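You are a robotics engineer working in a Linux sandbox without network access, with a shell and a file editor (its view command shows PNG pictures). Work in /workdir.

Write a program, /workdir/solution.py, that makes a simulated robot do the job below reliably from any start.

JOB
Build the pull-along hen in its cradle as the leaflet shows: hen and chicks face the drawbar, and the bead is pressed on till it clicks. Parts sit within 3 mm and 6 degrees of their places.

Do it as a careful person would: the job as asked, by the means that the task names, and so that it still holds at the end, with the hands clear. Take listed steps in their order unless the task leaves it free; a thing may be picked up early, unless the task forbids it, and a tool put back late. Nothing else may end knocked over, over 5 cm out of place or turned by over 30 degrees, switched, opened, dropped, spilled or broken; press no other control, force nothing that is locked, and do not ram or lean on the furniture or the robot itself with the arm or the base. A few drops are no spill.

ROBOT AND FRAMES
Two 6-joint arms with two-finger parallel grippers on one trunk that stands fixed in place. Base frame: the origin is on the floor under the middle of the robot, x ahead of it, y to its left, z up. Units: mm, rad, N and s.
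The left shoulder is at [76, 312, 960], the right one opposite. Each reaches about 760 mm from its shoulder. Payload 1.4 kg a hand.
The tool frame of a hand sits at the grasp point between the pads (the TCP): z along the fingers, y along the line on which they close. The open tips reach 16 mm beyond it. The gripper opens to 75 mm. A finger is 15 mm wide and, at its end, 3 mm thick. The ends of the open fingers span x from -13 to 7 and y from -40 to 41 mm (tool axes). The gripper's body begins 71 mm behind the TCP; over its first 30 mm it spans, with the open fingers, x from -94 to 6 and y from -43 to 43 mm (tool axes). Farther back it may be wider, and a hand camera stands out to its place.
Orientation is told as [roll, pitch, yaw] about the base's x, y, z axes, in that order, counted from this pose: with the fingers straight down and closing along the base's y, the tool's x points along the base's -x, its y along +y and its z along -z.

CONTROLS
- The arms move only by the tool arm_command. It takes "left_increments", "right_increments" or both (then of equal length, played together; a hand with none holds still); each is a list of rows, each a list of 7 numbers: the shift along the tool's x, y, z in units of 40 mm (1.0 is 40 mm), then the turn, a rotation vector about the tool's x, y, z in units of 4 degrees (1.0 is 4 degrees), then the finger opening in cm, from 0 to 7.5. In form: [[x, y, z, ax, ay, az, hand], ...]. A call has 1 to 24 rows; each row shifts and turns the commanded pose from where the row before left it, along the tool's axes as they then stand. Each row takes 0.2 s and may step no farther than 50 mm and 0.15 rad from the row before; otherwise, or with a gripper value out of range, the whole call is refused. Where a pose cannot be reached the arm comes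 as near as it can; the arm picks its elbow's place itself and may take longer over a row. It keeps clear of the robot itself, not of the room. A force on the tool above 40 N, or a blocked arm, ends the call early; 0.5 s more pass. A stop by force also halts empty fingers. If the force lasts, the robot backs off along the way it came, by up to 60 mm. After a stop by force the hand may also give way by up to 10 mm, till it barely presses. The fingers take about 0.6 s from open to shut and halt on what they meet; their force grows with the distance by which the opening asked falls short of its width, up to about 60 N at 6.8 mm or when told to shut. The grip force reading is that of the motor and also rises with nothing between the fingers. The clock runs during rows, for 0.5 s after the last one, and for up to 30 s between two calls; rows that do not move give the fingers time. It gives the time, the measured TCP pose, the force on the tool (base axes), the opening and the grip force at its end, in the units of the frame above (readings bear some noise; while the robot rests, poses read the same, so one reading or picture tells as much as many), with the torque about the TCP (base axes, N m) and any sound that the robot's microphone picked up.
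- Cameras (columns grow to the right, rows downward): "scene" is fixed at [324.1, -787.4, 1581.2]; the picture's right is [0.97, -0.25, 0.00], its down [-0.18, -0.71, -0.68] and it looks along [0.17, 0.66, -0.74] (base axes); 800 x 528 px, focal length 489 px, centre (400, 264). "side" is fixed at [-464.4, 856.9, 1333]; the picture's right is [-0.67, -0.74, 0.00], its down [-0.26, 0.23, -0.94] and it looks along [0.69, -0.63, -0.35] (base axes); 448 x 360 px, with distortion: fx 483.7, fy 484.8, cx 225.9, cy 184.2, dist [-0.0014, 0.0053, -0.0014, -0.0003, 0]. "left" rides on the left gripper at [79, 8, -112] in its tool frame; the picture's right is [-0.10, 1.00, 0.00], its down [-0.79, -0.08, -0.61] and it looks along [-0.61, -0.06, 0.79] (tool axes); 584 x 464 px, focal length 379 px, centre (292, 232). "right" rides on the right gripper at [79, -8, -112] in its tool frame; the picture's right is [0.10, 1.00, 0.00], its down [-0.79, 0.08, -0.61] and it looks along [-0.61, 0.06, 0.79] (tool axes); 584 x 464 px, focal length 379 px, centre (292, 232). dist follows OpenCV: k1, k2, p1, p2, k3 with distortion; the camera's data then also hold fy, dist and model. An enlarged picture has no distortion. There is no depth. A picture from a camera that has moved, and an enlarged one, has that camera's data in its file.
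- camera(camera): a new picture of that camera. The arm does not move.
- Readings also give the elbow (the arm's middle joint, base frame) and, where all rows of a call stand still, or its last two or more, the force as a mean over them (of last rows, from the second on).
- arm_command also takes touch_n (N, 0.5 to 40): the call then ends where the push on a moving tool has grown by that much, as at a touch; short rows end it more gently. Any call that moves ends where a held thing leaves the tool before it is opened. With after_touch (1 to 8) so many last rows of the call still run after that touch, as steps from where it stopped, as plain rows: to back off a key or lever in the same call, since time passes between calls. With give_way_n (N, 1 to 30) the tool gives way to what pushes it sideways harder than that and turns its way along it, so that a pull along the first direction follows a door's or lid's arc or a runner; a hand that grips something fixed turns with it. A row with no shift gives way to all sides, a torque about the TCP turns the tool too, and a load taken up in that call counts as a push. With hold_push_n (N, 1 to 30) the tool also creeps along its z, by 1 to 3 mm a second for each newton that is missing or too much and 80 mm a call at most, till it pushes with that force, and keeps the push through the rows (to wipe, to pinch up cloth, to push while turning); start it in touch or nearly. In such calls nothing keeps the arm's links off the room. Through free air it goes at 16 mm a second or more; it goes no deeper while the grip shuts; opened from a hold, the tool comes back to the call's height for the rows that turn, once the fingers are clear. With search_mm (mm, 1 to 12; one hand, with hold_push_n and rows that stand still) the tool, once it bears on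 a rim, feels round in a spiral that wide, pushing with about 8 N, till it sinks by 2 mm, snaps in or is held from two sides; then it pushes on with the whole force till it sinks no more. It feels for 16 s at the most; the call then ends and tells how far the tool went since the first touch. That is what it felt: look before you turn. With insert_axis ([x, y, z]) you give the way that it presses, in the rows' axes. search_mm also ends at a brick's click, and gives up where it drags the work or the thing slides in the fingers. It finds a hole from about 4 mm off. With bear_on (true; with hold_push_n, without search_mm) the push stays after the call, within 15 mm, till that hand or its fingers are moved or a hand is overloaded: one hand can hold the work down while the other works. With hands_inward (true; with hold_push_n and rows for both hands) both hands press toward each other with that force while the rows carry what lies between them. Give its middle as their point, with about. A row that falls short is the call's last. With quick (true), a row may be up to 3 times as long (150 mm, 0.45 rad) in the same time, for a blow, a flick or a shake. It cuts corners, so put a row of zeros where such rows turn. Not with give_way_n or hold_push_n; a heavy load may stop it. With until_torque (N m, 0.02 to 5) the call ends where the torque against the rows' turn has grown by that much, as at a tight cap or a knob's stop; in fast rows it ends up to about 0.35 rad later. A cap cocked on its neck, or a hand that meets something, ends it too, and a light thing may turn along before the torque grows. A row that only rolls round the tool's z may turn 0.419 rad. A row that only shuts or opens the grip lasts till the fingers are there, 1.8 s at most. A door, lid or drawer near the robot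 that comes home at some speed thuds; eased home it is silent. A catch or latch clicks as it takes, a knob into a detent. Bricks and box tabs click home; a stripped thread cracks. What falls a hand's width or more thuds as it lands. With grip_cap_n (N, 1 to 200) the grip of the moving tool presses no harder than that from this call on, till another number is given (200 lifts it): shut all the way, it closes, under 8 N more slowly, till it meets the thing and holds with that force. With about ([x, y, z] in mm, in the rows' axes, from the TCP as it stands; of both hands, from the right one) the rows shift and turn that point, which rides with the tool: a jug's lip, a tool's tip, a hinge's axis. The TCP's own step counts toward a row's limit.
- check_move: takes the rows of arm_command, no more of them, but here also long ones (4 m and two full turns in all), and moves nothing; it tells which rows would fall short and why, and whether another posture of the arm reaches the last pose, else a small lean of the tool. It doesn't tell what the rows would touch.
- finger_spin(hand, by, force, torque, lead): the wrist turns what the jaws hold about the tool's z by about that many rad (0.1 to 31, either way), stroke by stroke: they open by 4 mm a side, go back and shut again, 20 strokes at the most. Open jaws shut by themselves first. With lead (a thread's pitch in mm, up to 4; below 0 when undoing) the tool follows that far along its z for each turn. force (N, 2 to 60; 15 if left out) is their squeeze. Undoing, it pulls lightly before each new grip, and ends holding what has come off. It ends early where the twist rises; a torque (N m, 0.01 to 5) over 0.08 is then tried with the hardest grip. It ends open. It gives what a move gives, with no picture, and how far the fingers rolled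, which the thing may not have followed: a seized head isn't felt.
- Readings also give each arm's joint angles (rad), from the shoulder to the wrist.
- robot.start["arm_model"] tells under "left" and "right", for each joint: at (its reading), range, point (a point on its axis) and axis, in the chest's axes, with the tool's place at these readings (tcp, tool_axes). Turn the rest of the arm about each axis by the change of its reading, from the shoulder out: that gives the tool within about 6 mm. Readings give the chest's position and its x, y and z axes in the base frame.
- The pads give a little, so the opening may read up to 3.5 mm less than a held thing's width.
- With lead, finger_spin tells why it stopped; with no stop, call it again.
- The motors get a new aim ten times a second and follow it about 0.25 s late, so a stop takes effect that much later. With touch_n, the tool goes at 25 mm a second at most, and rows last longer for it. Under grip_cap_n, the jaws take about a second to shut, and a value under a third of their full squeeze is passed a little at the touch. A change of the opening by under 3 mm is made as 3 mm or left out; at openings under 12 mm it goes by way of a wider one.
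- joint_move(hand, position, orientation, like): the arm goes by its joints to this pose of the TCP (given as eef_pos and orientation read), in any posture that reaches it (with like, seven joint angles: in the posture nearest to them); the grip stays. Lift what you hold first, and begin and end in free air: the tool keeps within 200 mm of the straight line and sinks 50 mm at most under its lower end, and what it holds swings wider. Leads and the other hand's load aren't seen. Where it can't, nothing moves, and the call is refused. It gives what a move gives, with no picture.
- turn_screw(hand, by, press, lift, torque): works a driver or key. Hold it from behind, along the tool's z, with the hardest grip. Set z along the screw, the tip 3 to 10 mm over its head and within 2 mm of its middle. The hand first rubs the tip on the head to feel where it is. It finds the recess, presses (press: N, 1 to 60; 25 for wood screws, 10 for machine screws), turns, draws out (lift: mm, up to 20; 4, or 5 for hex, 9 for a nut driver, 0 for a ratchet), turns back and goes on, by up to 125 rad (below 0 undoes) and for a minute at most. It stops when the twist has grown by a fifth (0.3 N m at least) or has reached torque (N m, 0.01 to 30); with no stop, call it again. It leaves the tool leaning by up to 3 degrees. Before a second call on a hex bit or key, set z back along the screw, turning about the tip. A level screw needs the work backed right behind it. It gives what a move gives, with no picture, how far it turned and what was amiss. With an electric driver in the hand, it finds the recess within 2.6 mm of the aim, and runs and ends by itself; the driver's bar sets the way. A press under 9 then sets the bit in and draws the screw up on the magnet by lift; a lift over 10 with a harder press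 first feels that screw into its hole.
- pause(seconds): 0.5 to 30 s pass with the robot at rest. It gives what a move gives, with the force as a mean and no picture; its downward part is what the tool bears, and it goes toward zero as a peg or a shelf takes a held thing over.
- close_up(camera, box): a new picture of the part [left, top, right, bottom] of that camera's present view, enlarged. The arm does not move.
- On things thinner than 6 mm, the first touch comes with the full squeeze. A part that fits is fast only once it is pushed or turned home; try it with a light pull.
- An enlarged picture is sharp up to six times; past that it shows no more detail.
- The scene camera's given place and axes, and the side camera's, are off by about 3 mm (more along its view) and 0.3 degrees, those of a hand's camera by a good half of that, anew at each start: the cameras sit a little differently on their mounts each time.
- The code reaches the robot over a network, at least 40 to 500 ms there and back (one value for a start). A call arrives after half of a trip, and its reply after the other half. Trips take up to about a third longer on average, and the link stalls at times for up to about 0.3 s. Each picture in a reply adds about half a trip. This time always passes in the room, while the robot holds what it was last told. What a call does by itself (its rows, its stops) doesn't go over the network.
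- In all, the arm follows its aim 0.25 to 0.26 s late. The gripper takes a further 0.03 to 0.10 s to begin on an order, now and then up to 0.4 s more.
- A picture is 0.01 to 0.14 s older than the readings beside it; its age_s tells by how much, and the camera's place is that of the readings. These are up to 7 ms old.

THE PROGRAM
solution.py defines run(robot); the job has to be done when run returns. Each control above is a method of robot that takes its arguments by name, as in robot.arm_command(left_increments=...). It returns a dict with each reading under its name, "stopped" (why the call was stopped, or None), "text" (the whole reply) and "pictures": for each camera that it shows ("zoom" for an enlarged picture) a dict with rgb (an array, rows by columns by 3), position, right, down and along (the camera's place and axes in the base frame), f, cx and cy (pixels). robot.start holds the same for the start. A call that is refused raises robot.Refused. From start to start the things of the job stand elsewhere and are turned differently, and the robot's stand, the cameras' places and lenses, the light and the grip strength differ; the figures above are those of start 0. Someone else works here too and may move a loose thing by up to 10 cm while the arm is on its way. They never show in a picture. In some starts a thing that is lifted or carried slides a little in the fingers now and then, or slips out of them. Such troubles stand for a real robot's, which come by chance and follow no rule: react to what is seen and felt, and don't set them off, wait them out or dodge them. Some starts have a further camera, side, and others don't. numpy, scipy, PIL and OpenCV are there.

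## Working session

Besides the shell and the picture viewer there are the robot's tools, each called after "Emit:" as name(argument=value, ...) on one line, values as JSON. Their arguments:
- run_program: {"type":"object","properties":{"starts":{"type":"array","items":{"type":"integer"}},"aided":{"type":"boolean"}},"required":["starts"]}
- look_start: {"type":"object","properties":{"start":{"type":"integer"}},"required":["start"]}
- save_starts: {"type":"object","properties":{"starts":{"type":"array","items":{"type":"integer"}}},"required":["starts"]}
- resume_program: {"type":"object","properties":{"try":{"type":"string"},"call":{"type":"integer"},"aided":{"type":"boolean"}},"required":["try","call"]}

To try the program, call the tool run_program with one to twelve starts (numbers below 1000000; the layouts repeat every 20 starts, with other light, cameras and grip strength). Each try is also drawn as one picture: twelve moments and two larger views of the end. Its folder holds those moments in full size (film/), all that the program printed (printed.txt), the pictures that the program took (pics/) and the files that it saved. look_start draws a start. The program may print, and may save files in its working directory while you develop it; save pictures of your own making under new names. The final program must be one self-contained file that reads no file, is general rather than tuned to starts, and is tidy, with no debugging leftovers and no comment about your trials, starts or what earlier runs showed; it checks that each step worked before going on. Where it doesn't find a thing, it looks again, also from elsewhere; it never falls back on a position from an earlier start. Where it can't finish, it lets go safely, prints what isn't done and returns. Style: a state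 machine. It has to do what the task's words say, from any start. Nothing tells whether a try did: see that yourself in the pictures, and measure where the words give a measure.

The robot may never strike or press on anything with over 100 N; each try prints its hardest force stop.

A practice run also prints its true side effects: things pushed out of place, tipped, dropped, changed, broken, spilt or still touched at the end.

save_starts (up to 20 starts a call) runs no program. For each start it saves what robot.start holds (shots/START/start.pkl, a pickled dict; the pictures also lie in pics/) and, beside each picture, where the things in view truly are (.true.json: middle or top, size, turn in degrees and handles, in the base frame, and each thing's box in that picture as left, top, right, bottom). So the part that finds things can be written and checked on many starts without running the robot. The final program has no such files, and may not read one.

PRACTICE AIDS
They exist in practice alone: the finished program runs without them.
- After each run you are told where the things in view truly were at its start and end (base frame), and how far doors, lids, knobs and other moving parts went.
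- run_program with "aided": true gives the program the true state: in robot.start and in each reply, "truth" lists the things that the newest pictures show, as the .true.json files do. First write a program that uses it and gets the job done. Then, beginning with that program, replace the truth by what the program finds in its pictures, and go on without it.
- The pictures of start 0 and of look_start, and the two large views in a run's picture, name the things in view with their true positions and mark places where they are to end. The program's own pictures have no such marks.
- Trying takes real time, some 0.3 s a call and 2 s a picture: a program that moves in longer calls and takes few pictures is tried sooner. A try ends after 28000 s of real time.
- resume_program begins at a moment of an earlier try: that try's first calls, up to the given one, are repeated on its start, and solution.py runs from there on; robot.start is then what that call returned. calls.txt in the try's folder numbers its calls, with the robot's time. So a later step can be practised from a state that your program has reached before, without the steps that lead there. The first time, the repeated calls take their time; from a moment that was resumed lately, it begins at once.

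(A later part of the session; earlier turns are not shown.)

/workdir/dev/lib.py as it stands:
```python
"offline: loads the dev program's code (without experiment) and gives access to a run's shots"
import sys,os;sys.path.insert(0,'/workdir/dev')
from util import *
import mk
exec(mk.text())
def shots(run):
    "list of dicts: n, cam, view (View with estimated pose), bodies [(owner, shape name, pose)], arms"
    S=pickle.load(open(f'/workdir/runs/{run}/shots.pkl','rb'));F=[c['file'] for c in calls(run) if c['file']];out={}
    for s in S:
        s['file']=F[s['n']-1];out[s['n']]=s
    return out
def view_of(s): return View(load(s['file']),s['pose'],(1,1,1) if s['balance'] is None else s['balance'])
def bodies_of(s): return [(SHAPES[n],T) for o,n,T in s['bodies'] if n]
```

```bash
cd /workdir && cat src/m_job.py
```

```text
# ---------------------------------------------------------------- fitting a part

GRIP_FORCE, PAD_GIVE = 45.0, 1.7
ENTRY, HOME, GENTLE = 4.6, 1.6, 3.0
ON_GRIP = np.array([1.3, 0.7, 1.3])
IN_HAND, SEATED = spread(0.6, 1.5), spread(0.4, 1.0)
ASIDES = 0.9 * np.array([(0, 0), (0, 0), (1, 0), (-1, 0), (0, 1), (0, -1)])
FORCES = (1.5, 3, 5, 8, 12, 17, 22, 27, 32)
SIDEWAYS_FORCE = 12.0


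class Fitting:
    """The part in a hand on its way into a seat. Its progress is told in mm short of home."""

    def __init__(self, cell, part, move):
        self.cell, self.part, self.arm, self.seat = cell, part, move.arm, move.seat
        likeness = nearest_likeness(part.kind, move.pose)
        part.put(self.arm, part.local @ inv(likeness), IN_HAND)
        final, out = move.pose @ inv(likeness), self.seat.local_out
        self.stop, self.lean = final[:3, 3] @ out, final[:3, :3]
        self.hover = self.seat.depth + HOVER
        self.front = out * (part.shape.points @ out).min()
        self.planned_hold, self.tries, self.force, self.observed = part.local, 0, 0.0, False
        self.arm.heard = ""

    def aim(self, short):
        """The tool's pose with the part so far short of home."""
        aside = ASIDES[self.tries] @ np.eye(3)[self.seat.local_out == 0]
        return self.seat.pose @ frame(short * self.seat.local_out + aside, self.lean) @ inv(self.part.local)

    @property
    def tip(self):
        """The end of the part that goes in first, in the tool's frame."""
        return place(self.part.local, self.front)

    @property
    def mouth(self):
        return place(self.seat.pose, self.front + self.seat.depth * self.seat.local_out)

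    @property
    def short(self):
        return self.seat.misfit(self.part.pose)[0]

    @property
    def slid(self):
        mm, degrees = apart(self.planned_hold, self.part.local)
        return mm > 3 or degrees > 7

    @property
    def arrived(self):
        if self.part.kind == "bead":
            return "snap" in self.arm.heard or "click" in self.arm.heard
        return self.short < self.stop + (1.5 if self.stop or self.seat is not self.seat.whole else 0.7)

    def watch(self):
        """Looks at the part and its seat; also with the fixed cameras while the other hand cannot."""
        names = [self.arm.side, self.arm.other.side]
        if not self.observed or self.arm.other.pressing:
            names += onlookers(self.cell, self.mouth, [self.part])
        self.part.loosen(IN_HAND / 2)
        if self.cell.look(names, [*stack(self.seat.host), self.part], self.mouth)[-1] is False:
            raise Missing(self.part)

    def settle(self, short, within):
        """Brings the part so far short of home, and within so many mm of its line."""
        self.arm.settle(self.aim(short), within + 2 * np.abs(self.seat.local_out), self.tip, self.seat.pose[:3, :3])

    def advance(self, step, force):
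        """Pushes the part on, and tells how far it went."""
        before, self.force = self.short, force
        self.arm.press(self.aim(max(before - step, self.stop - 0.8)), -force * self.seat.out, self.tip, pace=2.5)
        self.seat.host.jostle()
        return before - self.short


# ---------------------------------------------------------------- the job

MOST_SETBACKS, MOST_GRASPS = 8, 9


class State(Enum):
    SURVEY = auto()
    CHOOSE = auto()
    REACH = auto()
    GRASP = auto()
    ROUTE = auto()
    APPROACH = auto()
    LINE_UP = auto()
    ENTER = auto()
    PUSH = auto()
    RELEASE = auto()
    CHECK = auto()
    TAMP = auto()
    SQUEEZE = auto()
    INSPECT = auto()
    RECOVER = auto()
    SEARCH = auto()
    PUT_DOWN = auto()
    FINISH = auto()
    DONE = auto()


class Verdict(Enum):
    GOOD = auto()
    AMISS = auto()
    GONE = auto()


PRESSED_BY = {"pin": State.TAMP, "wing": State.SQUEEZE}
LOCKED_BY = {"wheel": "pin", "bar": "bead"}


class Job:
    """The state machine: each state is a method of the same name, which gives the next state."""

    def __init__(self, robot):
        self.cell = Cell(robot)
        self.seats = unpack(self.cell)
        self.setbacks, self.grasps, self.inspections = Counter(), Counter(), 0
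        self.doubted = set()
        self.seat = self.part = self.move = self.fitting = self.suspect = self.attempt = None

    def run(self, state=State.SURVEY):
        while state is not State.DONE:
            try:
                state = getattr(self, state.name.lower())()
            except (Setback, self.cell.robot.Refused) as trouble:
                print(f"{state.name}: {trouble}")
                self.setbacks[self.seat] += 1
                self.suspect = getattr(trouble, "thing", self.suspect)
                state = State.RECOVER if self.setbacks[self.seat] < MOST_SETBACKS + 4 else State.DONE
        left = [seat.name for seat in self.seats if not seat.done]
        print("Not done: " + ", ".join(left) if left else "The hen is built.")

    @property
    def held(self):
        return next((thing for thing in self.cell.things if thing.holder), None)

    def survey(self):
        """Finds the things, and learns the errors of both arms from them."""
        cell, scene = self.cell, self.cell.cameras["scene"]
        roots = [thing for thing in cell.things if thing.parent is None]
        for shot in itertools.chain([(scene, scene.view(cell.robot.start["pictures"]["scene"]))], overviews(cell)):
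            if shot[0].parent:
                for node in [shot[0].parent] + [thing for thing in (*roots, cell.chassis) if thing.known]:
                    cell.measure([shot], node)
            for thing in roots:
                if not thing.found and (thing.kind in FIXTURES or shot[0].parent):
                    find(cell, shot, thing, *next(grounds(cell, thing)))
        return State.CHOOSE

    def best_move(self, parts):
        """The part that is easiest to bring to the seat, and what to do with it first."""
        relays = [seat.perch for seat in self.seats
                  if seat.kind == self.seat.kind and seat.kind in PERCHES and not (seat.part or seat.perch.part)]
        for least in (0.4, -1.0, -2.5):
            best, chosen = Move(), None
            for part in parts:
                move = Routes(self.cell, part, least).first_move(self.seat, relays, best.cost)
                if move.cost < best.cost:
                    best, chosen = move, part
            if chosen:
                return chosen, best
        return None, None

    def choose(self):
        """Takes up the leaflet's next seat."""
        seat = next((seat for seat in self.seats if not seat.done), None)
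        if seat is not self.seat:
            for arm in self.cell.arms.values():
                arm.mishaps.clear()
        self.seat, self.fitting = seat, None
        if self.setbacks[seat] >= MOST_SETBACKS:
            return State.FINISH
        if seat is None:
            return State.INSPECT
        if seat in self.doubted:
            self.doubted.remove(seat)
            self.part = seat.part
            return State.CHECK
        if seat.part and seat.kind in PRESSED_BY and self.setbacks[seat] % 4 < 3:
            self.part = seat.part
            return PRESSED_BY[seat.kind]
        spare = [thing for thing in self.cell.things
                 if thing.kind == seat.kind and not (thing.seat and thing.seat in self.seats)]
        begun = [thing for thing in spare if not thing.seat or thing.seat.whole in self.seats]
        parts = [seat.part] if seat.part else begun or spare
        lost = [thing for thing in lineage(seat.host) + lineage(parts[0]) if not thing.found]
        if lost:
            self.suspect = lost[0]
            return State.SEARCH
        self.part, self.move = self.best_move([part for part in parts if part.known])
        if self.part is None:
            raise Setback(f"there is no way to bring the {seat.name}")
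        return State.REACH

    def grasp_pose(self, back=0.0):
        return self.part.pose @ self.move.grip @ frame(-back * Z)

    def sight(self):
        """Looks at the part that is about to be taken."""
        arm, nodes = self.move.arm, stack(self.part)
        seen = self.cell.look([arm.side] + [arm.other.side] * bool(self.part.holder), nodes)
        if seen[-1] is False:
            raise Missing(nodes[seen.index(False)])

    def reach(self):
        """Brings the open hand before the part, wherever that is."""
        cell, part, arm = self.cell, self.part, self.move.arm
        if part.holder:
            travel(cell, part.holder, self.move.meeting)
        self.attempt = arm, self.grasp_pose()
        set_opening(cell, arm, self.move.width + TAKING_PLAY)
        travel(cell, arm, self.grasp_pose(BACK_OFF), short=45)
        expected = part.pose
        self.sight()
        if apart(expected, part.pose)[0] > 12 and not part.holder:
            return State.CHOOSE
        travel(cell, arm, self.grasp_pose(BACK_OFF))
        if part.seat and part.seat.hold:
            hold_down(cell, arm.other, -part.seat.hold, [self.grasp_pose(), arm.pose])
        return State.GRASP

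    def grasp(self):
        """Closes on the part, frees it from its place or the other hand, and sees how it is held."""
        cell, part, arm = self.cell, self.part, self.move.arm
        giver, part.handled = part.holder, True
        self.grasps[self.seat] += 1
        self.setbacks[self.seat] += self.grasps[self.seat] > MOST_GRASPS
        arm.settle(self.grasp_pose(BACK_OFF - 8), (3, 2, 4))
        self.sight()
        arm.escape = -BACK_OFF * self.grasp_pose()[:3, 2]
        arm.go(self.grasp_pose(12), pace=6)
        arm.go(self.grasp_pose(3), pace=5)
        arm.settle(self.grasp_pose(), ON_GRIP)
        arm.shut(GRIP_FORCE)
        if abs(arm.gap + PAD_GIVE - self.move.width) > 4:
            raise Setback(f"the {part.kind} is not held as planned")
        arm.escape = None if giver else way_out(part.seat, part.pose)
        seat, pose = part.seat, part.pose
        part.jostle()
        part.unseat()
        part.put(arm, inv(self.move.grip), spread(1, 3))
        if seat is self.seat and not seat.hold and seat.entered(pose) and self.setbacks[seat] % 3:
            likeness = nearest_likeness(part.kind, inv(seat.pose) @ pose)
            self.fitting = Fitting(cell, part, Move(arm=arm, seat=seat, pose=likeness))
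            self.fitting.watch()
            return State.PUSH
        if giver:
            giver.escape = -BACK_OFF * giver.pose[:3, 2]
            giver.spread_to(giver.gap + PAD_GIVE + LEAVING_PLAY)
        arm.get_clear()
        arm.other.get_clear()
        if cell.look([arm.side] + [arm.other.side] * bool(giver), [part]) == [False]:
            raise Missing(part)
        return State.ROUTE

    def route(self):
        """Chooses the next move by how the part lies in the hand."""
        self.part, self.move = self.best_move([self.held])
        if self.part is None or self.setbacks[self.seat] >= MOST_SETBACKS:
            self.setbacks[self.seat] += 1
            return State.PUT_DOWN
        return State.APPROACH if self.move.grip is None else State.REACH

    def approach(self):
        """Brings the part before its seat, with the other hand's camera watching."""
        cell, arm = self.cell, self.move.arm
        fitting = self.fitting = Fitting(cell, self.part, self.move)
        self.attempt = arm, fitting.aim(fitting.stop)
        travel(cell, arm, fitting.aim(fitting.hover), short=20)
        own = unit(cell.cameras[arm.side].pose[:3, 3] - fitting.mouth)
        fitting.observed = post_observer(cell, arm.other, fitting.mouth, [self.part, fitting.seat.host],
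                                         [own, fitting.seat.out + 0.5 * own],
                                         work=[fitting.aim(fitting.hover), fitting.aim(fitting.stop)])
        fitting.watch()
        if fitting.slid:
            return State.ROUTE
        travel(cell, arm, fitting.aim(fitting.hover))
        return State.LINE_UP

    def line_up(self):
        """Corrects the hand until the pictures agree that the part is before the seat."""
        fitting = self.fitting
        arm, seat = fitting.arm, fitting.seat
        for _ in range(3):
            aim = fitting.aim(fitting.hover)
            fitting.settle(fitting.hover, 1.5)
            fitting.watch()
            if fitting.slid:
                return State.ROUTE
            if strides(aim, fitting.aim(fitting.hover)) < 2.5:
                break
        if seat.hold and arm.other.escape is None:
            hold_down(self.cell, arm.other, seat.hold, [arm.pose, fitting.aim(fitting.stop)])
            fitting.watch()
        return State.ENTER

    def enter(self):
        """Puts the part in by the first few mm, or draws it back to try a little to one side."""
        fitting = self.fitting
        arm, seat = fitting.arm, fitting.seat
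        arm.escape = (ENTRY + HOVER) * seat.out
        arm.go(fitting.aim(seat.depth + 2.5), pace=4)
        fitting.settle(seat.depth + 2.5, 0.65)
        fitting.advance(fitting.short - seat.depth + ENTRY, 2.0 * abs(seat.hold))
        fitting.watch()
        if seat.entered(self.part.pose):
            return State.PUSH
        arm.get_clear()
        self.part.loosen(SLID / 4)
        fitting.tries += 1
        if fitting.tries == len(ASIDES):
            raise Setback(f"the {seat.kind} does not go in")
        return State.LINE_UP

    def push(self):
        """Pushes no harder than it takes to bring the part home."""
        fitting = self.fitting
        for force in FORCES:
            if force > SIDEWAYS_FORCE and not fitting.seat.local_out[2]:
                break
            while not fitting.arrived and fitting.advance(4.0, force) > 1.2:
                pass
            if fitting.arrived:
                fitting.watch()
                if fitting.arrived or fitting.slid:
                    break
        return State.RELEASE

    def release(self):
        fitting, part = self.fitting, self.part
        arm, seat, short = fitting.arm, fitting.seat, max(fitting.short, 0)
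        if fitting.force > GENTLE:
            arm.press(arm.pose, -GENTLE / 2 * seat.out, fitting.tip)
        arm.spread_to(arm.gap + PAD_GIVE + LEAVING_PLAY)
        arm.escape, arm.pressing = -BACK_OFF * arm.pose[:3, 2], False
        seat.receive(part, SEATED, short)
        part.loosen(spread(0.5 + 0.5 * short * np.abs(seat.local_out), 1.5))
        arm.get_clear()
        seat.host.jostle()
        if part.kind == "bead" and not fitting.arrived:
            raise Setback("the bead did not click")
        return State.CHECK

    def judge(self, seat, names):
        """Looks how the part in a seat sits; None if the pictures do not tell."""
        seen = self.cell.look(names, stack(seat.part), seat.middle, max(WINDOW, seat.part.shape.radius + 15))[-1]
        if not seen:
            return None if seen is None else Verdict.GONE
        short, aside, degrees = seat.misfit(seat.part.pose)
        loose = 1 if seat is seat.whole else 3
        excess = short - loose * HOME
        doubt = np.sqrt(seat.local_out @ doubt_between(seat.part, seat.host, seat.pose)[:3, :3] @ seat.local_out)
        if doubt > max(0.6, abs(excess) / 1.5):
            return None
        return Verdict.GOOD if excess < 0 and aside < 2.2 * loose and degrees < 4.5 * loose else Verdict.AMISS

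    def views_of(self, seat):
        """Cameras that may show the part in a seat, the handiest first."""
        cell = self.cell
        yield [*cell.arms]
        yield onlookers(cell, seat.middle, [seat.part])
        for arm in cell.arms.values():
            arm.get_clear()
        for arm in sorted(cell.arms.values(), key=lambda arm: np.linalg.norm(arm.chain.foot - seat.middle)):
            if post_observer(cell, arm, seat.middle, [seat.part], [seat.out]):
                yield [arm.side]

    def check(self):
        """Sees how the part sits now that it has been let go; a bad finding takes a second opinion."""
        seat, fitting, self.fitting = self.part.seat, self.fitting, None
        if fitting and seat is self.seat and seat.kind in PRESSED_BY and seat.misfit(self.part.pose)[0] > HOME:
            return PRESSED_BY[seat.kind]
        verdicts = []
        for names in self.views_of(seat):
            verdicts += filter(None, [self.judge(seat, names)])
            if Verdict.GOOD in verdicts or verdicts.count(Verdict.AMISS) > 1:
                break
        for arm in self.cell.arms.values():
            arm.get_clear()
        if Verdict.GOOD in verdicts or not verdicts:
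            seat.done = seat is seat.whole
            return State.CHOOSE
        if self.locked(seat):
            self.setbacks[seat] = MOST_SETBACKS
        elif Verdict.AMISS not in verdicts:
            raise Missing(self.part)
        raise Setback(f"the {seat.name} does not sit well")

    def locked(self, seat):
        """Whether later parts keep this one from being taken up again."""
        later = [other for other in self.seats[self.seats.index(seat.whole) + 1:] if other.part]
        return any(other.host is seat.part or LOCKED_BY.get(seat.kind) == other.kind
                   and np.linalg.norm(other.middle - seat.middle) < 40 for other in later)

    def tamp(self):
        """Presses a pin home with shut fingertips, harder if that has failed before."""
        cell, pin, seat = self.cell, self.part, self.seat

        def head():
            return place(pin.pose, PIN_LENGTH * Z)

        free = [arm for arm in cell.arms.values() if arm.escape is None]
        pose, _, arm = min(((*bearing_pose(cell, arm, [head()], [arm.other.pose if arm.other not in free
                                                                 else arm.other.pose_at(arm.other.home)]), arm)
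                            for arm in free), key=lambda plan: plan[1])
        come_to_bear(cell, arm, pose)
        if arm.other in free:
            hold_down(cell, arm.other, seat.hold, [pose])
        cell.look([arm.side], stack(pin))
        tip = fingertip(pose)
        pose = frame(head() + 2 * pose[:3, 2] * [1, 1, 0] - pose[:3, :3] @ tip, pose[:3, :3])
        arm.settle(shifted(pose, 3 * Z), (0.8, 0.8, 2), tip, np.eye(3))
        arm.go(pose, pace=5, pressing=True)
        for force in FORCES[2:None if self.setbacks[seat] else -2]:
            miss = arm.miss(pose, tip)
            if np.linalg.norm(miss[:2]) > 4 or miss[2] < -seat.misfit(pin.pose)[0] - 4:
                break
            arm.press(shifted(pose, min(miss[2] - 1, 0) * Z), -force * Z, tip)
        seat.receive(pin, SEATED)
        pin.loosen(spread([0, 0, 3], 0))
        arm.get_clear()
        seat.host.jostle()
        return State.CHECK

    def squeeze(self):
        """Presses the wings home between the fingers, across the hen."""
        cell, seat = self.cell, self.seat
        hen = seat.host
        wings = [other for other in self.seats if other.kind == "wing" and other.part]
        flanks = np.array([flank(hen, wings, side) for side in (1, -1)])
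        (high, low), now = flanks.T[0] * [1, -1], flanks.T[1] * [1, -1]
        middle = (high + low + now.sum()) / 4
        grips = squeezing_grips(middle, high - low)
        obstacles = cell.obstacles([wing.part for wing in wings] + [hen])
        opening = 2 * np.abs(now - middle).max() + TAKING_PLAY
        plans = [(*best_grip(grips, [Stop(arm, grips, hen.pose[None], 0, 0 * Z, opening - high + low, obstacles, 0.4)])[:2], arm)
                 for arm in cell.arms.values()]
        cost, grip, arm = min(plans, key=lambda plan: plan[0])
        if np.isinf(cost):
            raise Setback("there is no way to press the wings on")
        for each in cell.arms.values():
            each.get_clear()
        self.part, self.move = hen, Move(cost, arm, grips.frames[grip])
        set_opening(cell, arm, opening)
        travel(cell, arm, self.grasp_pose(BACK_OFF + 10))
        self.sight()
        arm.escape = -(BACK_OFF + 10) * arm.pose[:3, 2]
        arm.go(self.grasp_pose(5), pace=6)
        arm.settle(self.grasp_pose(), ON_GRIP)
        arm.shut(GRIP_FORCE)
        arm.spread_to(arm.gap + PAD_GIVE + TAKING_PLAY)
        for wing in wings:
            wing.receive(wing.part, SEATED)
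            wing.part.loosen(spread([2, 0, 0], 0))
        arm.get_clear()
        hen.jostle()
        self.part = seat.part
        return State.CHECK

    def inspect(self):
        """Looks over the finished toy; whatever is amiss is taken up again."""
        self.inspections += 1
        if self.inspections > 2:
            return State.FINISH
        cell = self.cell
        for side, y in (("left", 90), ("right", -90)):
            post_observer(cell, cell.arms[side], place(cell.chassis.pose, (0, y, 40)), [cell.chassis], [Z], (280, 400))
        for seat in self.seats:
            seat.part.loosen(SEATED / 2)
            nearest = "left" if seat.middle[1] > cell.chassis.pose[1, 3] else "right"
            verdict = (self.judge(seat, [nearest]) or self.judge(seat, [cell.arms[nearest].other.side])
                       or self.judge(seat, onlookers(cell, seat.middle, [seat.part])))
            if verdict in (Verdict.AMISS, Verdict.GONE):
                seat.done = False
                self.doubted.add(seat)
        return State.CHOOSE if self.doubted else State.FINISH

    def recover(self):
        """Gets both hands clear after a setback, and finds out what they still hold."""
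        cell, part, fitting = self.cell, self.held, self.fitting
        if self.attempt:
            self.attempt[0].mishaps.append(self.attempt[1])
        if part and part.holder.gap < 3:
            self.suspect = part
            part.put(None, part.pose, STILL)
            part.found, part = False, None
        if part and fitting and fitting.arm.escape is not None and fitting.short < fitting.seat.depth - 3:
            self.suspect = None
            return State.RELEASE
        for arm in sorted(cell.arms.values(), key=lambda arm: arm.pressing):
            if arm.opening == 0 and arm.gap > 3 and not (part and part.holder is arm):
                arm.spread_to(arm.gap + PAD_GIVE + TAKING_PLAY)
            arm.get_clear()
        self.fitting = None
        if self.setbacks[self.seat] >= MOST_SETBACKS:
            return State.PUT_DOWN if part else State.FINISH
        if part and self.suspect is part and self.setbacks[self.seat] % 3 == 0:
            return State.PUT_DOWN
        if part:
            self.suspect = None
            return State.ROUTE
        return State.SEARCH if self.suspect else State.CHOOSE

    def search(self):
        cell, thing, self.suspect = self.cell, self.suspect, None
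        near = thing.pose[:3, 3] if np.any(thing.base[:2, 3]) or thing.parent else None
        if near is not None:
            near[2] = min(near[2], CHASSIS_TOP)
        if thing.seat:
            thing.seat.done = False
        thing.unseat()
        if thing is cell.chassis:
            thing = thing.parent
        seats = {thing.origin, self.seat, self.seat and self.seat.kind in PERCHES and self.seat.perch}
        seats = [seat for seat in seats if seat and seat.kind == thing.kind and not seat.part and seat.host.known]
        thing.found = False
        if not search_for(cell, thing, near, seats):
            self.setbacks[self.seat] += 3
            raise Setback(f"the {thing.kind} is nowhere to be seen")
        return State.CHOOSE

    def put_down(self):
        """Lays the held part on the table, to take it anew or to leave it there."""
        part = self.held
        arm = part.holder
        pose = laying_pose(self.cell, part)
        travel(self.cell, arm, shifted(pose, 25 * Z))
        arm.go(pose, pace=5)
        arm.spread_to(arm.gap + PAD_GIVE + TAKING_PLAY)
        part.put(None, part.pose, STILL)
        part.origin, self.suspect, arm.escape = None, part, 50 * Z
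        arm.get_clear()
        return State.SEARCH if self.setbacks[self.seat] < MOST_SETBACKS else State.FINISH

    def finish(self):
        for arm in self.cell.arms.values():
            park(self.cell, arm)
        return State.DONE


def run(robot):
    Job(robot).run()
```

```bash
cd /workdir && sed -n 1,273p src/i_plan.py
```

```text
# ---------------------------------------------------------------- keeping clear

TIP, LEAFLET_FRONT, BULK_ROOM = 16.0, 672.0, 36.0
TRUNK_FRONT, TRUNK_TOP = 160.0, 960.0
CAMERA_AT = np.array([79.0, 0.0, -112.0])


def finger_at(z):
    """The finger's span along the tool's x, and its inner and outer face, at some z."""
    return [np.interp(-z, -FINGER[:, 0], column) for column in FINGER[:, 1:].T]


def fill_hand():
    """Balls that fill a shut hand: middle, radius, and the way each goes as the hand opens."""
    balls, z = [], TIP - 1.3
    while z > -62:
        back, front, inner, outer = finger_at(z)
        r = (outer - inner) / 2
        for x in np.linspace(back + r, front - 0.8 * r, int((front - back) / (1.3 * r)) + 1):
            balls += [(x, side * (inner + r), z, 1.05 * r, side) for side in (1, -1)]
        z -= 1.2 * r
    balls += [(x, y, -80, 11, 0) for x in np.linspace(-85, -4, 6) for y in np.linspace(-34, 34, 5)]
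    balls += [(x, y, -90, 16, 0) for x in (-80, -44, -9) for y in (-29, 0, 29)]
    balls += [(-44, 0, z, 42, 0) for z in (-125, -160, -195)]
    balls += [(80, y, -112, 17, 0) for y in (-8, 8)] + [(x, 0, -112, 12, 0) for x in (15, 35, 55)]
    return np.array(balls)


HAND = fill_hand()


def hand_balls(tools, gaps):
    """The hand's balls (x, y, z, radius) for some tool poses and openings."""
    local = HAND[:, :3] + np.multiply.outer(np.asarray(gaps) / 2, np.outer(HAND[:, 4], Y))
    middles = local @ np.swapaxes(tools[..., :3, :3], -1, -2) + tools[..., None, :3, 3]
    return np.concatenate([middles, np.broadcast_to(HAND[:, 3:4], middles.shape[:-1] + (1,))], -1)


def limb_balls(arm, q):
    return np.array([(*(start + (end - start) * (k + 1) / count), radius)
                     for (start, end), (radius, length) in zip(arm.chain.limbs(q), LIMBS.values())
                     for count in [round(length / 38)] for k in range(count)])


def arm_balls(arm, tool, gap):
    return np.vstack([hand_balls(tool, gap), limb_balls(arm, arm.chain.solve(tool)[0])])


def bulk_balls(arm, tool):
    """An arm without its fingers."""
    return np.vstack([hand_balls(tool, 0.0)[HAND[:, 4] == 0], limb_balls(arm, arm.chain.solve(tool)[0])])


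def between_balls(these, those):
    """The least distance between two sets of balls; the first may be a stack of sets."""
    far = np.linalg.norm(these[..., None, :3] - those[:, :3], axis=-1)
    return (far - these[..., None, 3] - those[:, 3]).min((-1, -2))


def room_in_cell(balls):
    """The room above the table and before the strip at its back, where the leaflet leans."""
    x, y, z, radius = np.moveaxis(balls, -1, 0)
    leaflet = np.maximum(LEAFLET_FRONT + 0.3 * (z - TABLE) - x, np.maximum(y - 110, -320 - y))
    return np.minimum(z - TABLE, leaflet) - radius


def room_at_trunk(balls):
    return (np.maximum(balls[..., 0] - TRUNK_FRONT, balls[..., 2] - TRUNK_TOP) - balls[..., 3]).min(-1)


class Obstacles:
    """Some bodies, each a (shape, pose) pair, in the cell or by themselves."""

    def __init__(self, bodies, in_cell=True):
        self.in_cell = in_cell
        self.fine, self.coarse = (
            cKDTree(np.concatenate([place(pose, getattr(shape, grain)) for shape, pose in bodies] + [[0 * Z]]),
                    balanced_tree=False, compact_nodes=False) for grain in ("cloud", "sparse"))

    def clearance(self, balls, most=6.0):
        """The least room around each set of balls."""
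        room = np.minimum(room_in_cell(balls), most) if self.in_cell else np.full(balls.shape[:-1], float(most))
        radii = balls.reshape(-1, *balls.shape[-2:])[0, :, 3]
        for tree, low, high in ((self.fine, 0, 4), (self.fine, 4, 8), (self.coarse, 8, 20),
                                (self.coarse, 20, 99)):
            chosen = (radii > low) & (radii <= high)
            if chosen.any():
                far = tree.query(balls[..., chosen, :3], eps=0.05,
                                 distance_upper_bound=radii[chosen].max() + most)[0]
                room[..., chosen] = np.minimum(room[..., chosen], far - radii[chosen])
        return room.min(-1)


# ---------------------------------------------------------------- choosing grips

def slanted(degrees):
    """A direction in the plane of an upright part, from its front round to its top."""
    return turn(X, degrees) @ Y


# For each kind: a point between the pads, the line on which they close, and a cost.
PINCHES = {
    "wheel": [((0, 0, 0), Y, 0), ((3, 0, 2), Y, 0.5), ((3, 0, 6), Y, 1.2), ((0, 0, 21), X, 1.5)],
    "pin": [((0, 0, 27.7), Y, 0), ((0, 0, 30.7), Y, 0.5)],
    "bar": [((0, y, z), X, 0.02 * abs(y - 19) + 0.4 * (z - 6)) for y in (6, 19, 32) for z in (6, 7.5, 9)],
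    "bead": [((0, 0, 10.5), Y, 0)],
    "hen": [((0, y, z), X, 0) for y, z in ((40, 106), (-20, 66), (18, 72), (44, 60), (-46, 62))]
           + [((x, 5, 46.5), Y, 2) for x in (-19, 19)] + [((0, 45, 105.3), Y, 5)],
    "wing": [((0, y, z), X, 0) for y, z in ((4, 10), (17, 9), (-18, 7), (2, -11), (20, -5), (-14, -5))]
            + [((x, y, z), slanted(a), cost + 0.2 * abs(x)) for x in (-2.5, 0, 2.5) for y, z, a, cost in (
                (-0.6, 8, -9, 1.5), (7.5, -1, 79.5, 1), (6, 1, 105, 1))],
    "teal": [((0, -2, 44), X, 0), ((0, -1, 26), X, 0.3), ((0, -1, 10), X, 0.5), ((0, -2, 39.4), Y, 1)],
    "orange": [((0, -12, 44), X, 0), ((0, -4, 26), X, 0.3), ((0, -1, 10), X, 0.5),
               ((0, -9.5, 37.4), slanted(21), 1)],
    "blue": [((0, -19, 32), X, 0), ((0, -7, 19), X, 0.3), ((0, -2, 6), X, 0.5),
             ((0, -12, 26), slanted(50), 1), ((0, -8, 20), slanted(33), 1.5)],
    "comb": [((0, 0.4, 13), X, 0), ((0, 0.4, 9.5), Y, 1.5)],
    "chick": [((0, 7.5, 36), X, 0), ((0, 0, 15), X, 0), ((0, 0, 15.5), Y, 2), ((0, 1, 30), slanted(10), 3)],
}
ROUND = ("wheel", "pin", "bead")
GRIP_DEPTHS = ((5.0, 0.6), (10.0, 0.0))


class Grips:
    """Some ways to hold a part: tool frames in its own frame, their widths and their costs."""

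    def __init__(self, frames, widths, costs, origins=None):
        self.frames, self.widths, self.costs = np.array(frames), np.array(widths), np.array(costs)
        self.origins = origins


def pad_contacts(points):
    """Where closing fingers meet points given in the tool's axes, and how far from opposite.

    None where a finger would only catch them with its edge or its root.
    """
    x, y, z = points[points[:, 2] < TIP + 0.7].T
    back, front, inner, _ = finger_at(z)
    within = np.minimum(TIP - z, np.minimum(x - back, front - x))
    faces, patches = [], []
    for side in (1, -1):
        height = np.where(within > -0.7, side * y - inner, -np.inf)
        faces.append(side * height.max())
        patches.append(np.c_[x, z][(height > height.max() - 0.6) & (within > 1.5) & (z > TIP - 32)])
    if len(patches[0]) and len(patches[1]):
        return faces, np.arctan2(cKDTree(patches[0]).query(patches[1])[0].min(), faces[0] - faces[1]) / DEGREE
    return None


@lru_cache(None)
def grips_for(kind):
    """Every approach to every pinch with which the pads get a fair hold."""
    shape, found = SHAPES[kind], []
    for point, closing, cost in PINCHES[kind]:
        start = unit(np.cross(closing, Y if abs(closing[0]) > 0.5 else X))
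        for angle, side, (depth, extra) in itertools.product(range(0, 360, 3), (1, -1), GRIP_DEPTHS):
            axes = tool_axes(turn(closing, angle) @ start, side * closing)
            tool = frame(point, axes) @ frame([-0.7 * np.mean(finger_at(TIP - depth)[:2]), 0, depth - TIP])
            x, _, z = place(inv(tool), shape.sparse).T
            if np.any((z < -60) & (x > -100) & ((x < 12) | (z < -90))):
                continue
            contacts = pad_contacts(place(inv(tool), shape.cloud))
            if contacts and contacts[1] < 27:
                (high, low), skew = contacts
                found.append((tool @ frame([0, (high + low) / 2, 0]), high - low,
                              cost + extra + max(skew - 5, 0) / 7))
    return Grips(*zip(*found))


@lru_cache(None)
def likenesses(kind):
    """The turns that leave a part looking the same."""
    if kind == "wheel":
        return np.array([frame(R=turn(X, a) @ turn(Z, b)) for a in range(0, 360, 12) for b in (0, 180)])
    if kind in ROUND:
        return np.array([frame(R=turn(Z, a)) for a in range(0, 360, 12)])
    if kind == "bar":
        return np.array([frame(), frame(BAR_THICKNESS * Z, turn(Y, 180))])
    return np.eye(4)[None]


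def nearest_likeness(kind, pose):
    turns = likenesses(kind)
    return turns[(turns[:, :3, :3] * pose[:3, :3]).sum((1, 2)).argmax()]


BACK_OFF, HOVER = 30.0, 5.0
TAKING_PLAY, LEAVING_PLAY = 10.0, 7.0
LEAST_ROOM = 4.0


def strain(arm, tools, ways=(0, 0, 0)):
    """What it costs an arm to work at some tool poses: more near its mishaps, endless where it cannot."""
    q, room = arm.reach(tools)
    for other in (tools @ frame(-BACK_OFF * Z), shifted(tools, ways)):
        room = np.minimum(room, arm.reach(other)[1] + 5)
    cost = 0.35 * (q[:, 4] - np.pi / 2) ** 2 + 0.1 * q[:, 5] ** 2 + 0.8 * (1 + tools[:, 2, 2])
    cost += sum(2.5 * np.exp(-(strides(tools, mishap) / 40) ** 2) for mishap in arm.mishaps)
    return np.where(room > LEAST_ROOM, cost + 4 * np.exp((LEAST_ROOM - np.maximum(room, 0)) / 8), np.inf)


def least_room(checks, least):
    """The least clearance over some checks, each (obstacles, tool poses, openings)."""
    room = np.full(len(checks[0][1]), 6.0)
    for obstacles, tools, gaps in checks:
        left = room > least
        if left.any():
            room[left] = np.minimum(room[left], obstacles.clearance(hand_balls(tools[left], gaps[left])))
    return room


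class Stop:
    """What it costs one arm to take or leave a part somewhere, by grip and by the part's pose.

    ways are the shifts that free the part from those poses.
    Clearance is only worked out when asked for.
    """

    def __init__(self, arm, grips, poses, costs, ways, play, obstacles, least):
        self.grips, self.poses, self.play = grips, poses, play
        self.ways = np.broadcast_to(ways, (len(poses), 3))
        self.obstacles, self.least = obstacles, least
        self.cost = np.full((len(grips.frames), len(poses)), np.inf)
        self.checked = np.zeros(self.cost.shape, bool)
        for k, pose in enumerate(poses):
            tools = pose @ grips.frames
            sane = (tools[:, 2, 2] < 0.25) & (tools[:, 2] @ [*CAMERA_AT, 1] > TABLE + 18)
            sane[sane] = arm.reach(tools[sane])[1] > LEAST_ROOM
            if sane.any():
                self.cost[sane, k] = strain(arm, tools[sane], self.ways[k])
        self.cost += costs

    def check(self, grips, poses):
        fresh = ~self.checked[grips, poses] & np.isfinite(self.cost[grips, poses])
        grips, poses = grips[fresh], poses[fresh]
        self.checked[grips, poses] = True
        tools, shut = self.poses[poses] @ self.grips.frames[grips], self.grips.widths[grips] - 1.5
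        wide = shut + 1.5 + self.play
        room = least_room([(self.obstacles, at, gaps) for at, gaps in (
            (tools, wide), (tools, shut), (tools @ frame(-0.4 * BACK_OFF * Z), wide),
            (tools @ frame(-BACK_OFF * Z), wide), (shifted(tools, self.ways[poses] / 2), shut),
            (shifted(tools, self.ways[poses]), shut))], self.least)
        self.cost[grips, poses] += np.where(room > self.least, 6 * np.exp(-room / 1.6), np.inf)

    def workable(self, rounds=10):
        """The grips that work here, with their costs."""
        every = np.arange(len(self.cost))
        for _ in range(rounds):
            self.check(every, (self.cost + ~self.checked * 0.5).argmin(1))
        cost = np.where(self.checked, self.cost, np.inf)
        good = np.isfinite(cost.min(1))
        return Grips(self.grips.frames[good], self.grips.widths[good], (self.grips.costs + cost.min(1))[good],
                     cost.argmin(1)[good])


def best_grip(grips, stops, limit=np.inf):
    """The cheapest grip for some stops: its cost, its number, and the pose chosen at each stop."""
    for effort in itertools.count():
        hoped = [stop.cost + ~stop.checked * 0.02 * effort for stop in stops]
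        total = grips.costs + sum(cost.min(1) for cost in hoped)
        order = np.argsort(total)[:60]
        order = order[total[order] < limit]
        if not len(order):
            return np.inf, None, None
        chosen = np.array([cost[order].argmin(1) for cost in hoped])
        if all(stop.checked[order[0], pose] for stop, pose in zip(stops, chosen[:, 0])):
            return total[order[0]], order[0], chosen[:, 0]
        left = np.ones(len(order), bool)
        for stop, poses in zip(stops[::-1], chosen[::-1]):
            stop.check(order[left], poses[left])
            left &= np.isfinite(stop.cost[order, poses])
```

```bash
cd /workdir && sed -n 1,304p src/j_route.py; cat dev/fake.py
```

```text
# ---------------------------------------------------------------- the kit

PERCHES = {"wheel": 12.0, "pin": 15.0, "wing": 8.0}
SHORTS = {"pin": (0, 4, 6, 8), "wing": (0, 3, 6, 8)}


class Seat:
    """A place for a part on its host. The part leaves it along out, after depth mm.

    Where working at it would roll the chassis, hold tells on which side to press the chassis down.
    """

    def __init__(self, name, kind, host, at, out, depth, hold=0):
        self.name, self.kind, self.host, self.local = name, kind, host, frame(at)
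        self.local_out, self.depth, self.hold = out, depth, hold
        self.shorts = SHORTS.get(kind, (0,))
        self.whole, self.part, self.done = self, None, False

    @cached_property
    def perch(self):
        """The outer end of the seat, where a part can wait for a better grip or the other hand."""
        short = PERCHES[self.kind]
        perch = Seat(self.name, self.kind, self.host, self.local[:3, 3] + short * self.local_out,
                     self.local_out, self.depth - short, self.hold)
        perch.shorts, perch.whole = (0,), self
        return perch

    @property
    def pose(self):
        return self.host.pose @ self.local

    @property
    def middle(self):
        return place(self.pose, SHAPES[self.kind].middle)

    @property
    def out(self):
        return self.host.pose[:3, :3] @ self.local_out

    def receive(self, part, play, short=0.0):
        part.put(self.host, shifted(self.local, short * self.local_out), play)
        part.seat, self.part = self, part

    def way_from(self, poses):
        """The shift that takes a part from some pose in this seat to just outside it."""
        short = (poses[..., :3, 3] - self.pose[:3, 3]) @ self.out
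        return np.multiply.outer(np.maximum(self.depth - short, 0) + HOVER, self.out)

    def variants(self, leaning):
        """Poses in which a part may be let go here, and their costs."""
        leans = [(np.eye(3), 0.0)]
        if leaning:
            leans += [(turn(side * axis, 2.5), 2.5) for axis in np.eye(3) for side in (1, -1)]
        found = [(shifted(self.pose @ frame(R=lean), self.out * short) @ likeness, 2 * np.sqrt(short) + cost)
                 for short in self.shorts for lean, cost in leans for likeness in likenesses(self.kind)]
        return map(np.array, zip(*found))

    def entered(self, pose):
        short, aside, _ = self.misfit(pose)
        return short < self.depth - 2.2 and aside < 2.5

    def misfit(self, pose):
        """How far a part at some pose is short of this seat and beside it (mm), and turned (degrees)."""
        relative = inv(self.pose) @ pose
        step = offset(np.eye(4), relative @ inv(nearest_likeness(self.kind, relative)))
        turned = np.cross(step[3:], self.local_out) if self.kind in ROUND else step[3:]
        return (step[:3] @ self.local_out, np.linalg.norm(np.cross(step[:3], self.local_out)),
                np.linalg.norm(turned) / DEGREE)


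def way_out(seat, pose):
    return 20 * Z if seat is None else seat.way_from(pose)


def leaflet(chassis, hen):
    """The seats in the leaflet's order."""
    corners = [(f"{end} {name}", side, y) for end, y in zip(("rear", "front"), AXLES[::-1])
               for name, side in (("right", 1), ("left", -1))]
    return [
        *(Seat(name + " wheel", "wheel", chassis, (41.3 * side, y, AXLE_HEIGHT), side * X, 43.6)
          for name, side, y in corners),
        *(Seat(name + " linchpin", "pin", chassis, (PIN_HOLE * side, y, -23.7), Z, 21, -side)
          for name, side, y in corners),
        Seat("drawbar", "bar", chassis, (0, POST, 0), Z, 20),
        Seat("bead", "bead", chassis, (0, POST, 10.1), Z, 10),
        Seat("hen", "hen", chassis, (0, HEN_SLOT, 0), Z, 16),
        *(Seat(name + " wing", "wing", hen, (15.6 * side, np.mean(PEGS), PEG_HEIGHT), side * X, 14.3, side)
          for name, side in (("right", 1), ("left", -1))),
        *(Seat(kind + " feather", kind, hen, (0, *FEATHER_SOCKETS[kind]), Z, 14.3) for kind in ("blue", "orange", "teal")),
        Seat("comb", "comb", hen, (0, *COMB_SOCKET), Z, 11),
        *(Seat(name + " chick", "chick", chassis, (0, y, 0), Z, 15.6)
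          for name, y in zip(("first", "second", "third"), CHICK_SLOTS)),
    ]


# For each tray: the kind of each part, its place, and how deep it stands in the tray.
TRAY_LAYOUT = {
    "tray1": [("wheel", (x, y, 32.5), 12.5) for x in (0, 70) for y in (0, -94)]
             + [("pin", (-75, y, 6), 11) for y in (25, -23, -71, -119)],
    "tray2": [("hen", (0.8, -6.3, 21.9), 16), ("teal", (-74.1, 77.5, 21.9), 14),
              ("orange", (-74.1, 9.5, 21.9), 14), ("blue", (-74.2, -57.8, 21.9), 14),
              ("comb", (-149.1, 69.2, 21.9), 11)]
             + [("wing", (-149.3, y, 24.4), 16) for y in (4.8, -71.2)]
             + [("chick", (-219.3, y, 21.9), 15.6) for y in (65, -3, -71.1)],
}
CHASSIS_TOP, IN_SLOT = 796.7, spread(0.5, 1.5)


def unpack(cell):
    """Enters the kit's things in the cell, not yet found, and gives the leaflet's seats."""
    cradle = cell.add("cradle", None, frame(CHASSIS_TOP * Z), STILL)
    cell.chassis = cell.add("chassis", cradle, frame(), spread([0.7, 0.7, 0.05], [0.02, 0.02, 0.15]))
    for name, layout in TRAY_LAYOUT.items():
        tray = cell.add(name, None, frame(TABLE * Z), STILL)
        for kind, at, depth in layout:
            Seat("tray", kind, tray, at, Z, depth).receive(cell.add(kind, tray, frame(), IN_SLOT), IN_SLOT)
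    for kind in ("bar", "bead"):
        cell.add(kind, None, frame(TABLE * Z), STILL)
    for thing in cell.things:
        thing.found = thing.handled = thing.parent is not None
    return leaflet(cell.chassis, next(thing for thing in cell.things if thing.kind == "hen"))


# ---------------------------------------------------------------- choosing routes

RELAY_COST, HANDOVER_COST, FAIR_COST = 6.0, 5.0, 13.0


@lru_cache(None)
def hand_as_obstacle(gap):
    return Obstacles(hand_bodies(np.eye(4), gap), in_cell=False)


def room_between_hands(relative, giver_widths, taker_widths):
    """Clearance while one hand comes in and the other leaves; relative is the taker seen from the giver."""
    room = np.zeros(len(relative))
    for width in np.unique(np.round(giver_widths)):
        chosen = np.round(giver_widths) == width
        tools, shut = relative[chosen], taker_widths[chosen] - 1.5
        holding, leaving = hand_as_obstacle(width - 1.5), hand_as_obstacle(width + LEAVING_PLAY)
        room[chosen] = least_room(
            [(holding, tools, shut)]
            + [(holding, tools @ frame(-back * Z), shut + 1.5 + TAKING_PLAY) for back in (0, 12, BACK_OFF)]
            + [(leaving, frame(back * Z) @ tools, shut) for back in (0, 12, BACK_OFF)], 1.5)
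    return room


class Move:
    """The next thing to do with a part, and the cost of the whole route that it begins.

    The arm takes the part with this grip: where it lies, or from the other hand, which first goes to
    the meeting pose. With no grip, the arm holds the part and leaves it at this pose in the seat.
    """

    def __init__(self, cost=np.inf, arm=None, grip=None, width=None, meeting=None, seat=None, pose=None):
        self.cost, self.arm, self.grip, self.width = cost, arm, grip, width
        self.meeting, self.seat, self.pose = meeting, seat, pose


def draw(costs, count):
    """Numbers drawn at random, the cheap ones more often."""
    odds = np.exp((costs.min() - costs) / 2)
    return np.random.default_rng(len(costs)).choice(len(costs), count, p=odds / odds.sum())


def grip_pairs(holds, wanted, kind):
    """Pairs of grips that leave each other room: the hold's number, the other grip, its width, their cost."""
    turns = likenesses(kind)
    picks = np.c_[draw(holds.costs, 15000), draw(wanted.costs, 15000)[::-1], draw(np.zeros(len(turns)), 15000)]
    hold, want, twin = np.unique(picks, axis=0).T
    grips, cost = turns[twin] @ wanted.frames[want], holds.costs[hold] + wanted.costs[want]
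    relative = np.linalg.inv(holds.frames)[hold] @ grips
    palms = hand_balls(relative, 0 * cost)[:, HAND[:, 4] == 0]
    good = np.nonzero(hand_as_obstacle(30).clearance(palms[:, ::2], BULK_ROOM + 6) > BULK_ROOM + 5)[0]
    good = good[np.argsort(cost[good])[:4000]]
    room = room_between_hands(relative[good], holds.widths[hold[good]], wanted.widths[want[good]])
    cost[good] += 8 * np.exp(-room / 2.5)
    good = good[room > 1.5]
    return hold[good], grips[good], wanted.widths[want[good]], cost[good]


def handovers(giver, holds, wanted, kind, obstacles, most):
    """The best moves by which the other hand gets a wanted grip, by the number of the giver's hold."""
    found = {}
    if not (len(holds.costs) and len(wanted.costs)):
        return found
    hold, grips, widths, costs = grip_pairs(holds, wanted, kind)
    if not len(costs):
        return found
    random = np.random.default_rng(0)
    tools = frames(random.uniform([380, -160, 830], [480, 120, 930], (15000, 3)),
                   Rotation.random(15000, random_state=0).as_matrix())
    effort = strain(giver, tools) + (tools[:, 2, 3] - 830) / 90 + np.where(tools[:, 2, 2] < 0.3, 0, np.inf)
    at, pair = draw(2 * effort, 60000), draw(costs, 60000)
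    takers = tools[at] @ (np.linalg.inv(holds.frames)[hold] @ grips)[pair]
    cost = costs[pair] + effort[at] + strain(giver.other, takers) + HANDOVER_COST
    fresh = (k for k in np.argsort(cost)[:np.isfinite(cost).sum()] if hold[pair[k]] not in found)
    for k in itertools.islice(fresh, 5 * most + 300):
        hands = [(giver, tools[at[k]]), (giver.other, takers[k])]
        if between_balls(*(bulk_balls(*hand) for hand in hands)) > BULK_ROOM and all(
                obstacles.clearance(balls, 20) > 15 and room_at_trunk(balls[:len(HAND)]) > 15
                for balls in (arm_balls(arm, T @ frame(-back * Z), 50) for arm, T in hands for back in (0, 70))):
            found[hold[pair[k]]] = Move(cost[k], giver.other, grips[pair[k]], widths[pair[k]], tools[at[k]])
            if len(found) == most:
                break
    return found


class Routes:
    """Works out how a part can get to a seat, with things as they stand."""

    def __init__(self, cell, part, least):
        self.cell, self.part, self.least = cell, part, least
        self.grips = grips_for(part.kind)
        self.obstacles, self.holder, self.stops = cell.obstacles(cell.riding_on(part)), part.holder, {}
        if self.holder:
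            self.hold = Grips([inv(part.local)], [self.holder.gap + 1.5], [0.0])

    def taking(self, arm, seat):
        """With no seat, the part is taken where it is."""
        if (arm, seat) not in self.stops:
            pose, home = (seat.pose, seat) if seat else (self.part.pose, self.part.seat)
            self.stops[arm, seat] = Stop(arm, self.grips, pose @ likenesses(self.part.kind), 0,
                                         way_out(home, pose), TAKING_PLAY, self.obstacles, self.least)
        return self.stops[arm, seat]

    def leaving(self, arm, seat, grips):
        if (arm, seat, grips) not in self.stops:
            poses, costs = seat.variants(leaning=grips is not self.grips)
            self.stops[arm, seat, grips] = Stop(arm, grips, poses, costs, seat.way_from(poses), LEAVING_PLAY,
                                                self.obstacles, self.least)
        return self.stops[arm, seat, grips]

    def carried(self, source, seat, limit):
        """The best way for one arm to take the part and leave it in a seat."""
        best = Move(limit)
        for arm in self.cell.arms.values():
            if self.holder is arm and source is None:
                stop = self.leaving(arm, seat, self.hold)
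                cost, _, poses = best_grip(self.hold, [stop], limit)
                if np.isfinite(cost):
                    best = Move(cost, arm, seat=seat, pose=inv(seat.pose) @ stop.poses[poses[0]])
            elif (source or not self.holder) and np.isfinite(self.taking(arm, source).cost).any():
                stops = [self.taking(arm, source), self.leaving(arm, seat, self.grips)]
                cost, grip, poses = best_grip(self.grips, stops, best.cost)
                if cost < best.cost:
                    best = Move(cost, arm, likenesses(self.part.kind)[poses[0]] @ self.grips.frames[grip],
                                self.grips.widths[grip])
        return best if best.arm else Move()

    def relayed(self, relay, seat, limit):
        """The same by way of another seat."""
        onward = self.carried(relay, seat, limit - RELAY_COST)
        if not onward.arm or relay.hold and holding_pose(
                self.cell, onward.arm.other, -relay.hold, [relay.pose @ onward.grip]) is None:
            return Move()
        move = self.carried(None, relay, limit - RELAY_COST - onward.cost)
        move.cost += onward.cost + RELAY_COST
        return move

    def passed(self, giver, seat, twice):
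        """The same from hand to hand, once or there and back."""
        kind = self.part.kind
        holds = self.hold if self.holder else self.taking(giver, None).workable()
        if not len(holds.costs):
            return Move()
        wanted = self.leaving(giver if twice else giver.other, seat, self.grips).workable()
        if twice:
            back = handovers(giver.other, self.grips, wanted, kind, self.obstacles, 120)
            wanted = Grips(self.grips.frames[[*back]], self.grips.widths[[*back]], [*map(cost_of, back.values())])
        for hold, move in handovers(giver, holds, wanted, kind, self.obstacles, 1).items():
            if self.holder:
                return move
            return Move(move.cost, giver, likenesses(kind)[holds.origins[hold]] @ holds.frames[hold], holds.widths[hold])
        return Move()

    def first_move(self, seat, relays, limit=np.inf):
        """Longer routes are only looked into while no short one comes at a fair cost."""
        givers = [self.holder] if self.holder else self.cell.arms.values()
        best = self.carried(None, seat, limit)
        for relay in relays:
            if best.cost > FAIR_COST:
                best = min(best, self.relayed(relay, seat, min(best.cost, limit)), key=cost_of)
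        for twice in (False, True):
            if min(best.cost, limit) > FAIR_COST + (1 + twice) * HANDOVER_COST:
                best = min([best] + [self.passed(giver, seat, twice) for giver in givers], key=cost_of)
        return best


def cost_of(move):
    return move.cost


def flank(hen, wings, side):
    """How far one side of the hen stands out with its wing home, and how far it does now."""
    for seat in wings:
        if seat.hold == side:
            home = abs(seat.local[0, 3]) + seat.part.shape.points[:, 0].max()
            return home, home + seat.misfit(seat.part.pose)[0]
    return HEN_FLANK, HEN_FLANK


"offline dry run: perfect robot, no pictures"
from lib import *
exec(open('/workdir/dev/base.py').read());DEV['ck']=0
class Fake:
    class Refused(Exception): pass
    def __init__(s,st):
        s.start=pickle.load(open(f'/workdir/shots/{st}/start.pkl','rb'));s.G=TRAYS[tuple(truth(st)['walnut drawbar'][0]['centre'][:2])]
        s.r={k:v for k,v in s.start.items() if k!='pictures'};s.r['stopped']=None;s.r['text']='';s.rows=0;s.calls=0
    def arm_command(s,**k):
        s.calls+=1
        for h in('left','right'):
            rows=k.get(h+'_increments')
            if not rows: continue
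            T=frame(s.r[h+'_eef_pos'],Rotation.from_euler('xyz',s.r[h+'_orientation']).as_matrix()@HAND_DOWN)
            for r in rows:
                d=np.array(r[:6])*ROW_UNITS;assert np.linalg.norm(d[:3])<=50 and np.linalg.norm(d[3:])<=.15;T=nudged(T,d);s.rows+=1
            s.r[h+'_eef_pos']=T[:3,3];s.r[h+'_orientation']=Rotation.from_matrix(T[:3,:3]@HAND_DOWN).as_euler('xyz')
            if rows[-1][6]>0: s.r[h+'_finger_gap']=rows[-1][6]*10
            elif k.get('grip_cap_n')==200: s.r[h+'_finger_gap']=0
            elif 'grip_cap_n' in k: s.r[h+'_finger_gap']=(JOB.move.width or 41)-1.7
        return dict(s.r)
Cell.look=lambda s,n,nodes,*z:[True]*len(nodes)
import lib
lib.doubt_between=lambda *a:np.zeros((6,6))
JOINT_FRICTION[:]=0
def fpress(self,T,force,point=(0,0,0),pace=6): self.go(T,pressing=True);self.heard+='snap' if JOB.fitting and JOB.fitting.short<.5 else ''
Arm.press=fpress
def survey(self):
    G=self.cell.robot.robot.G;T=dict(cradle=frame([550.2,-100.1,796.7]),tray1=np.array(G[0]),tray2=np.array(G[1]),bar=np.array(G[2]),bead=frame([*G[3],740]))
    for t in self.cell.things:
        if t.parent is None: t.put(None,T[t.kind],STILL);t.found=True
    Cell.snap=lambda *a:None
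    list(overviews(self.cell));return State.CHOOSE
Job.survey=survey
def skip(job,name):
    survey(job)
    for s in job.seats:
        if s.name==name: return
        p=next(p for p in job.cell.things if p.kind==s.kind and p.seat not in job.seats);p.unseat();s.receive(p,SEATED);s.done=True
if __name__=="__main__":
  FROM=os.environ.get('FROM');DEV['until']=os.environ.get('UNTIL');DEV['stop']=int(os.environ.get('STOP',0))
  for st in sys.argv[1:]:
    f=Fake(int(st));JOB=Job(Recorder(f));t=time.time()
    if FROM: skip(JOB,FROM)
    JOB.run(State.CHOOSE if FROM else State.SURVEY);print('START',st,'rows',f.rows,'calls',f.calls,'cpu',round(time.time()-t),'setbacks',sum(JOB.setbacks.values()),flush=True)
```

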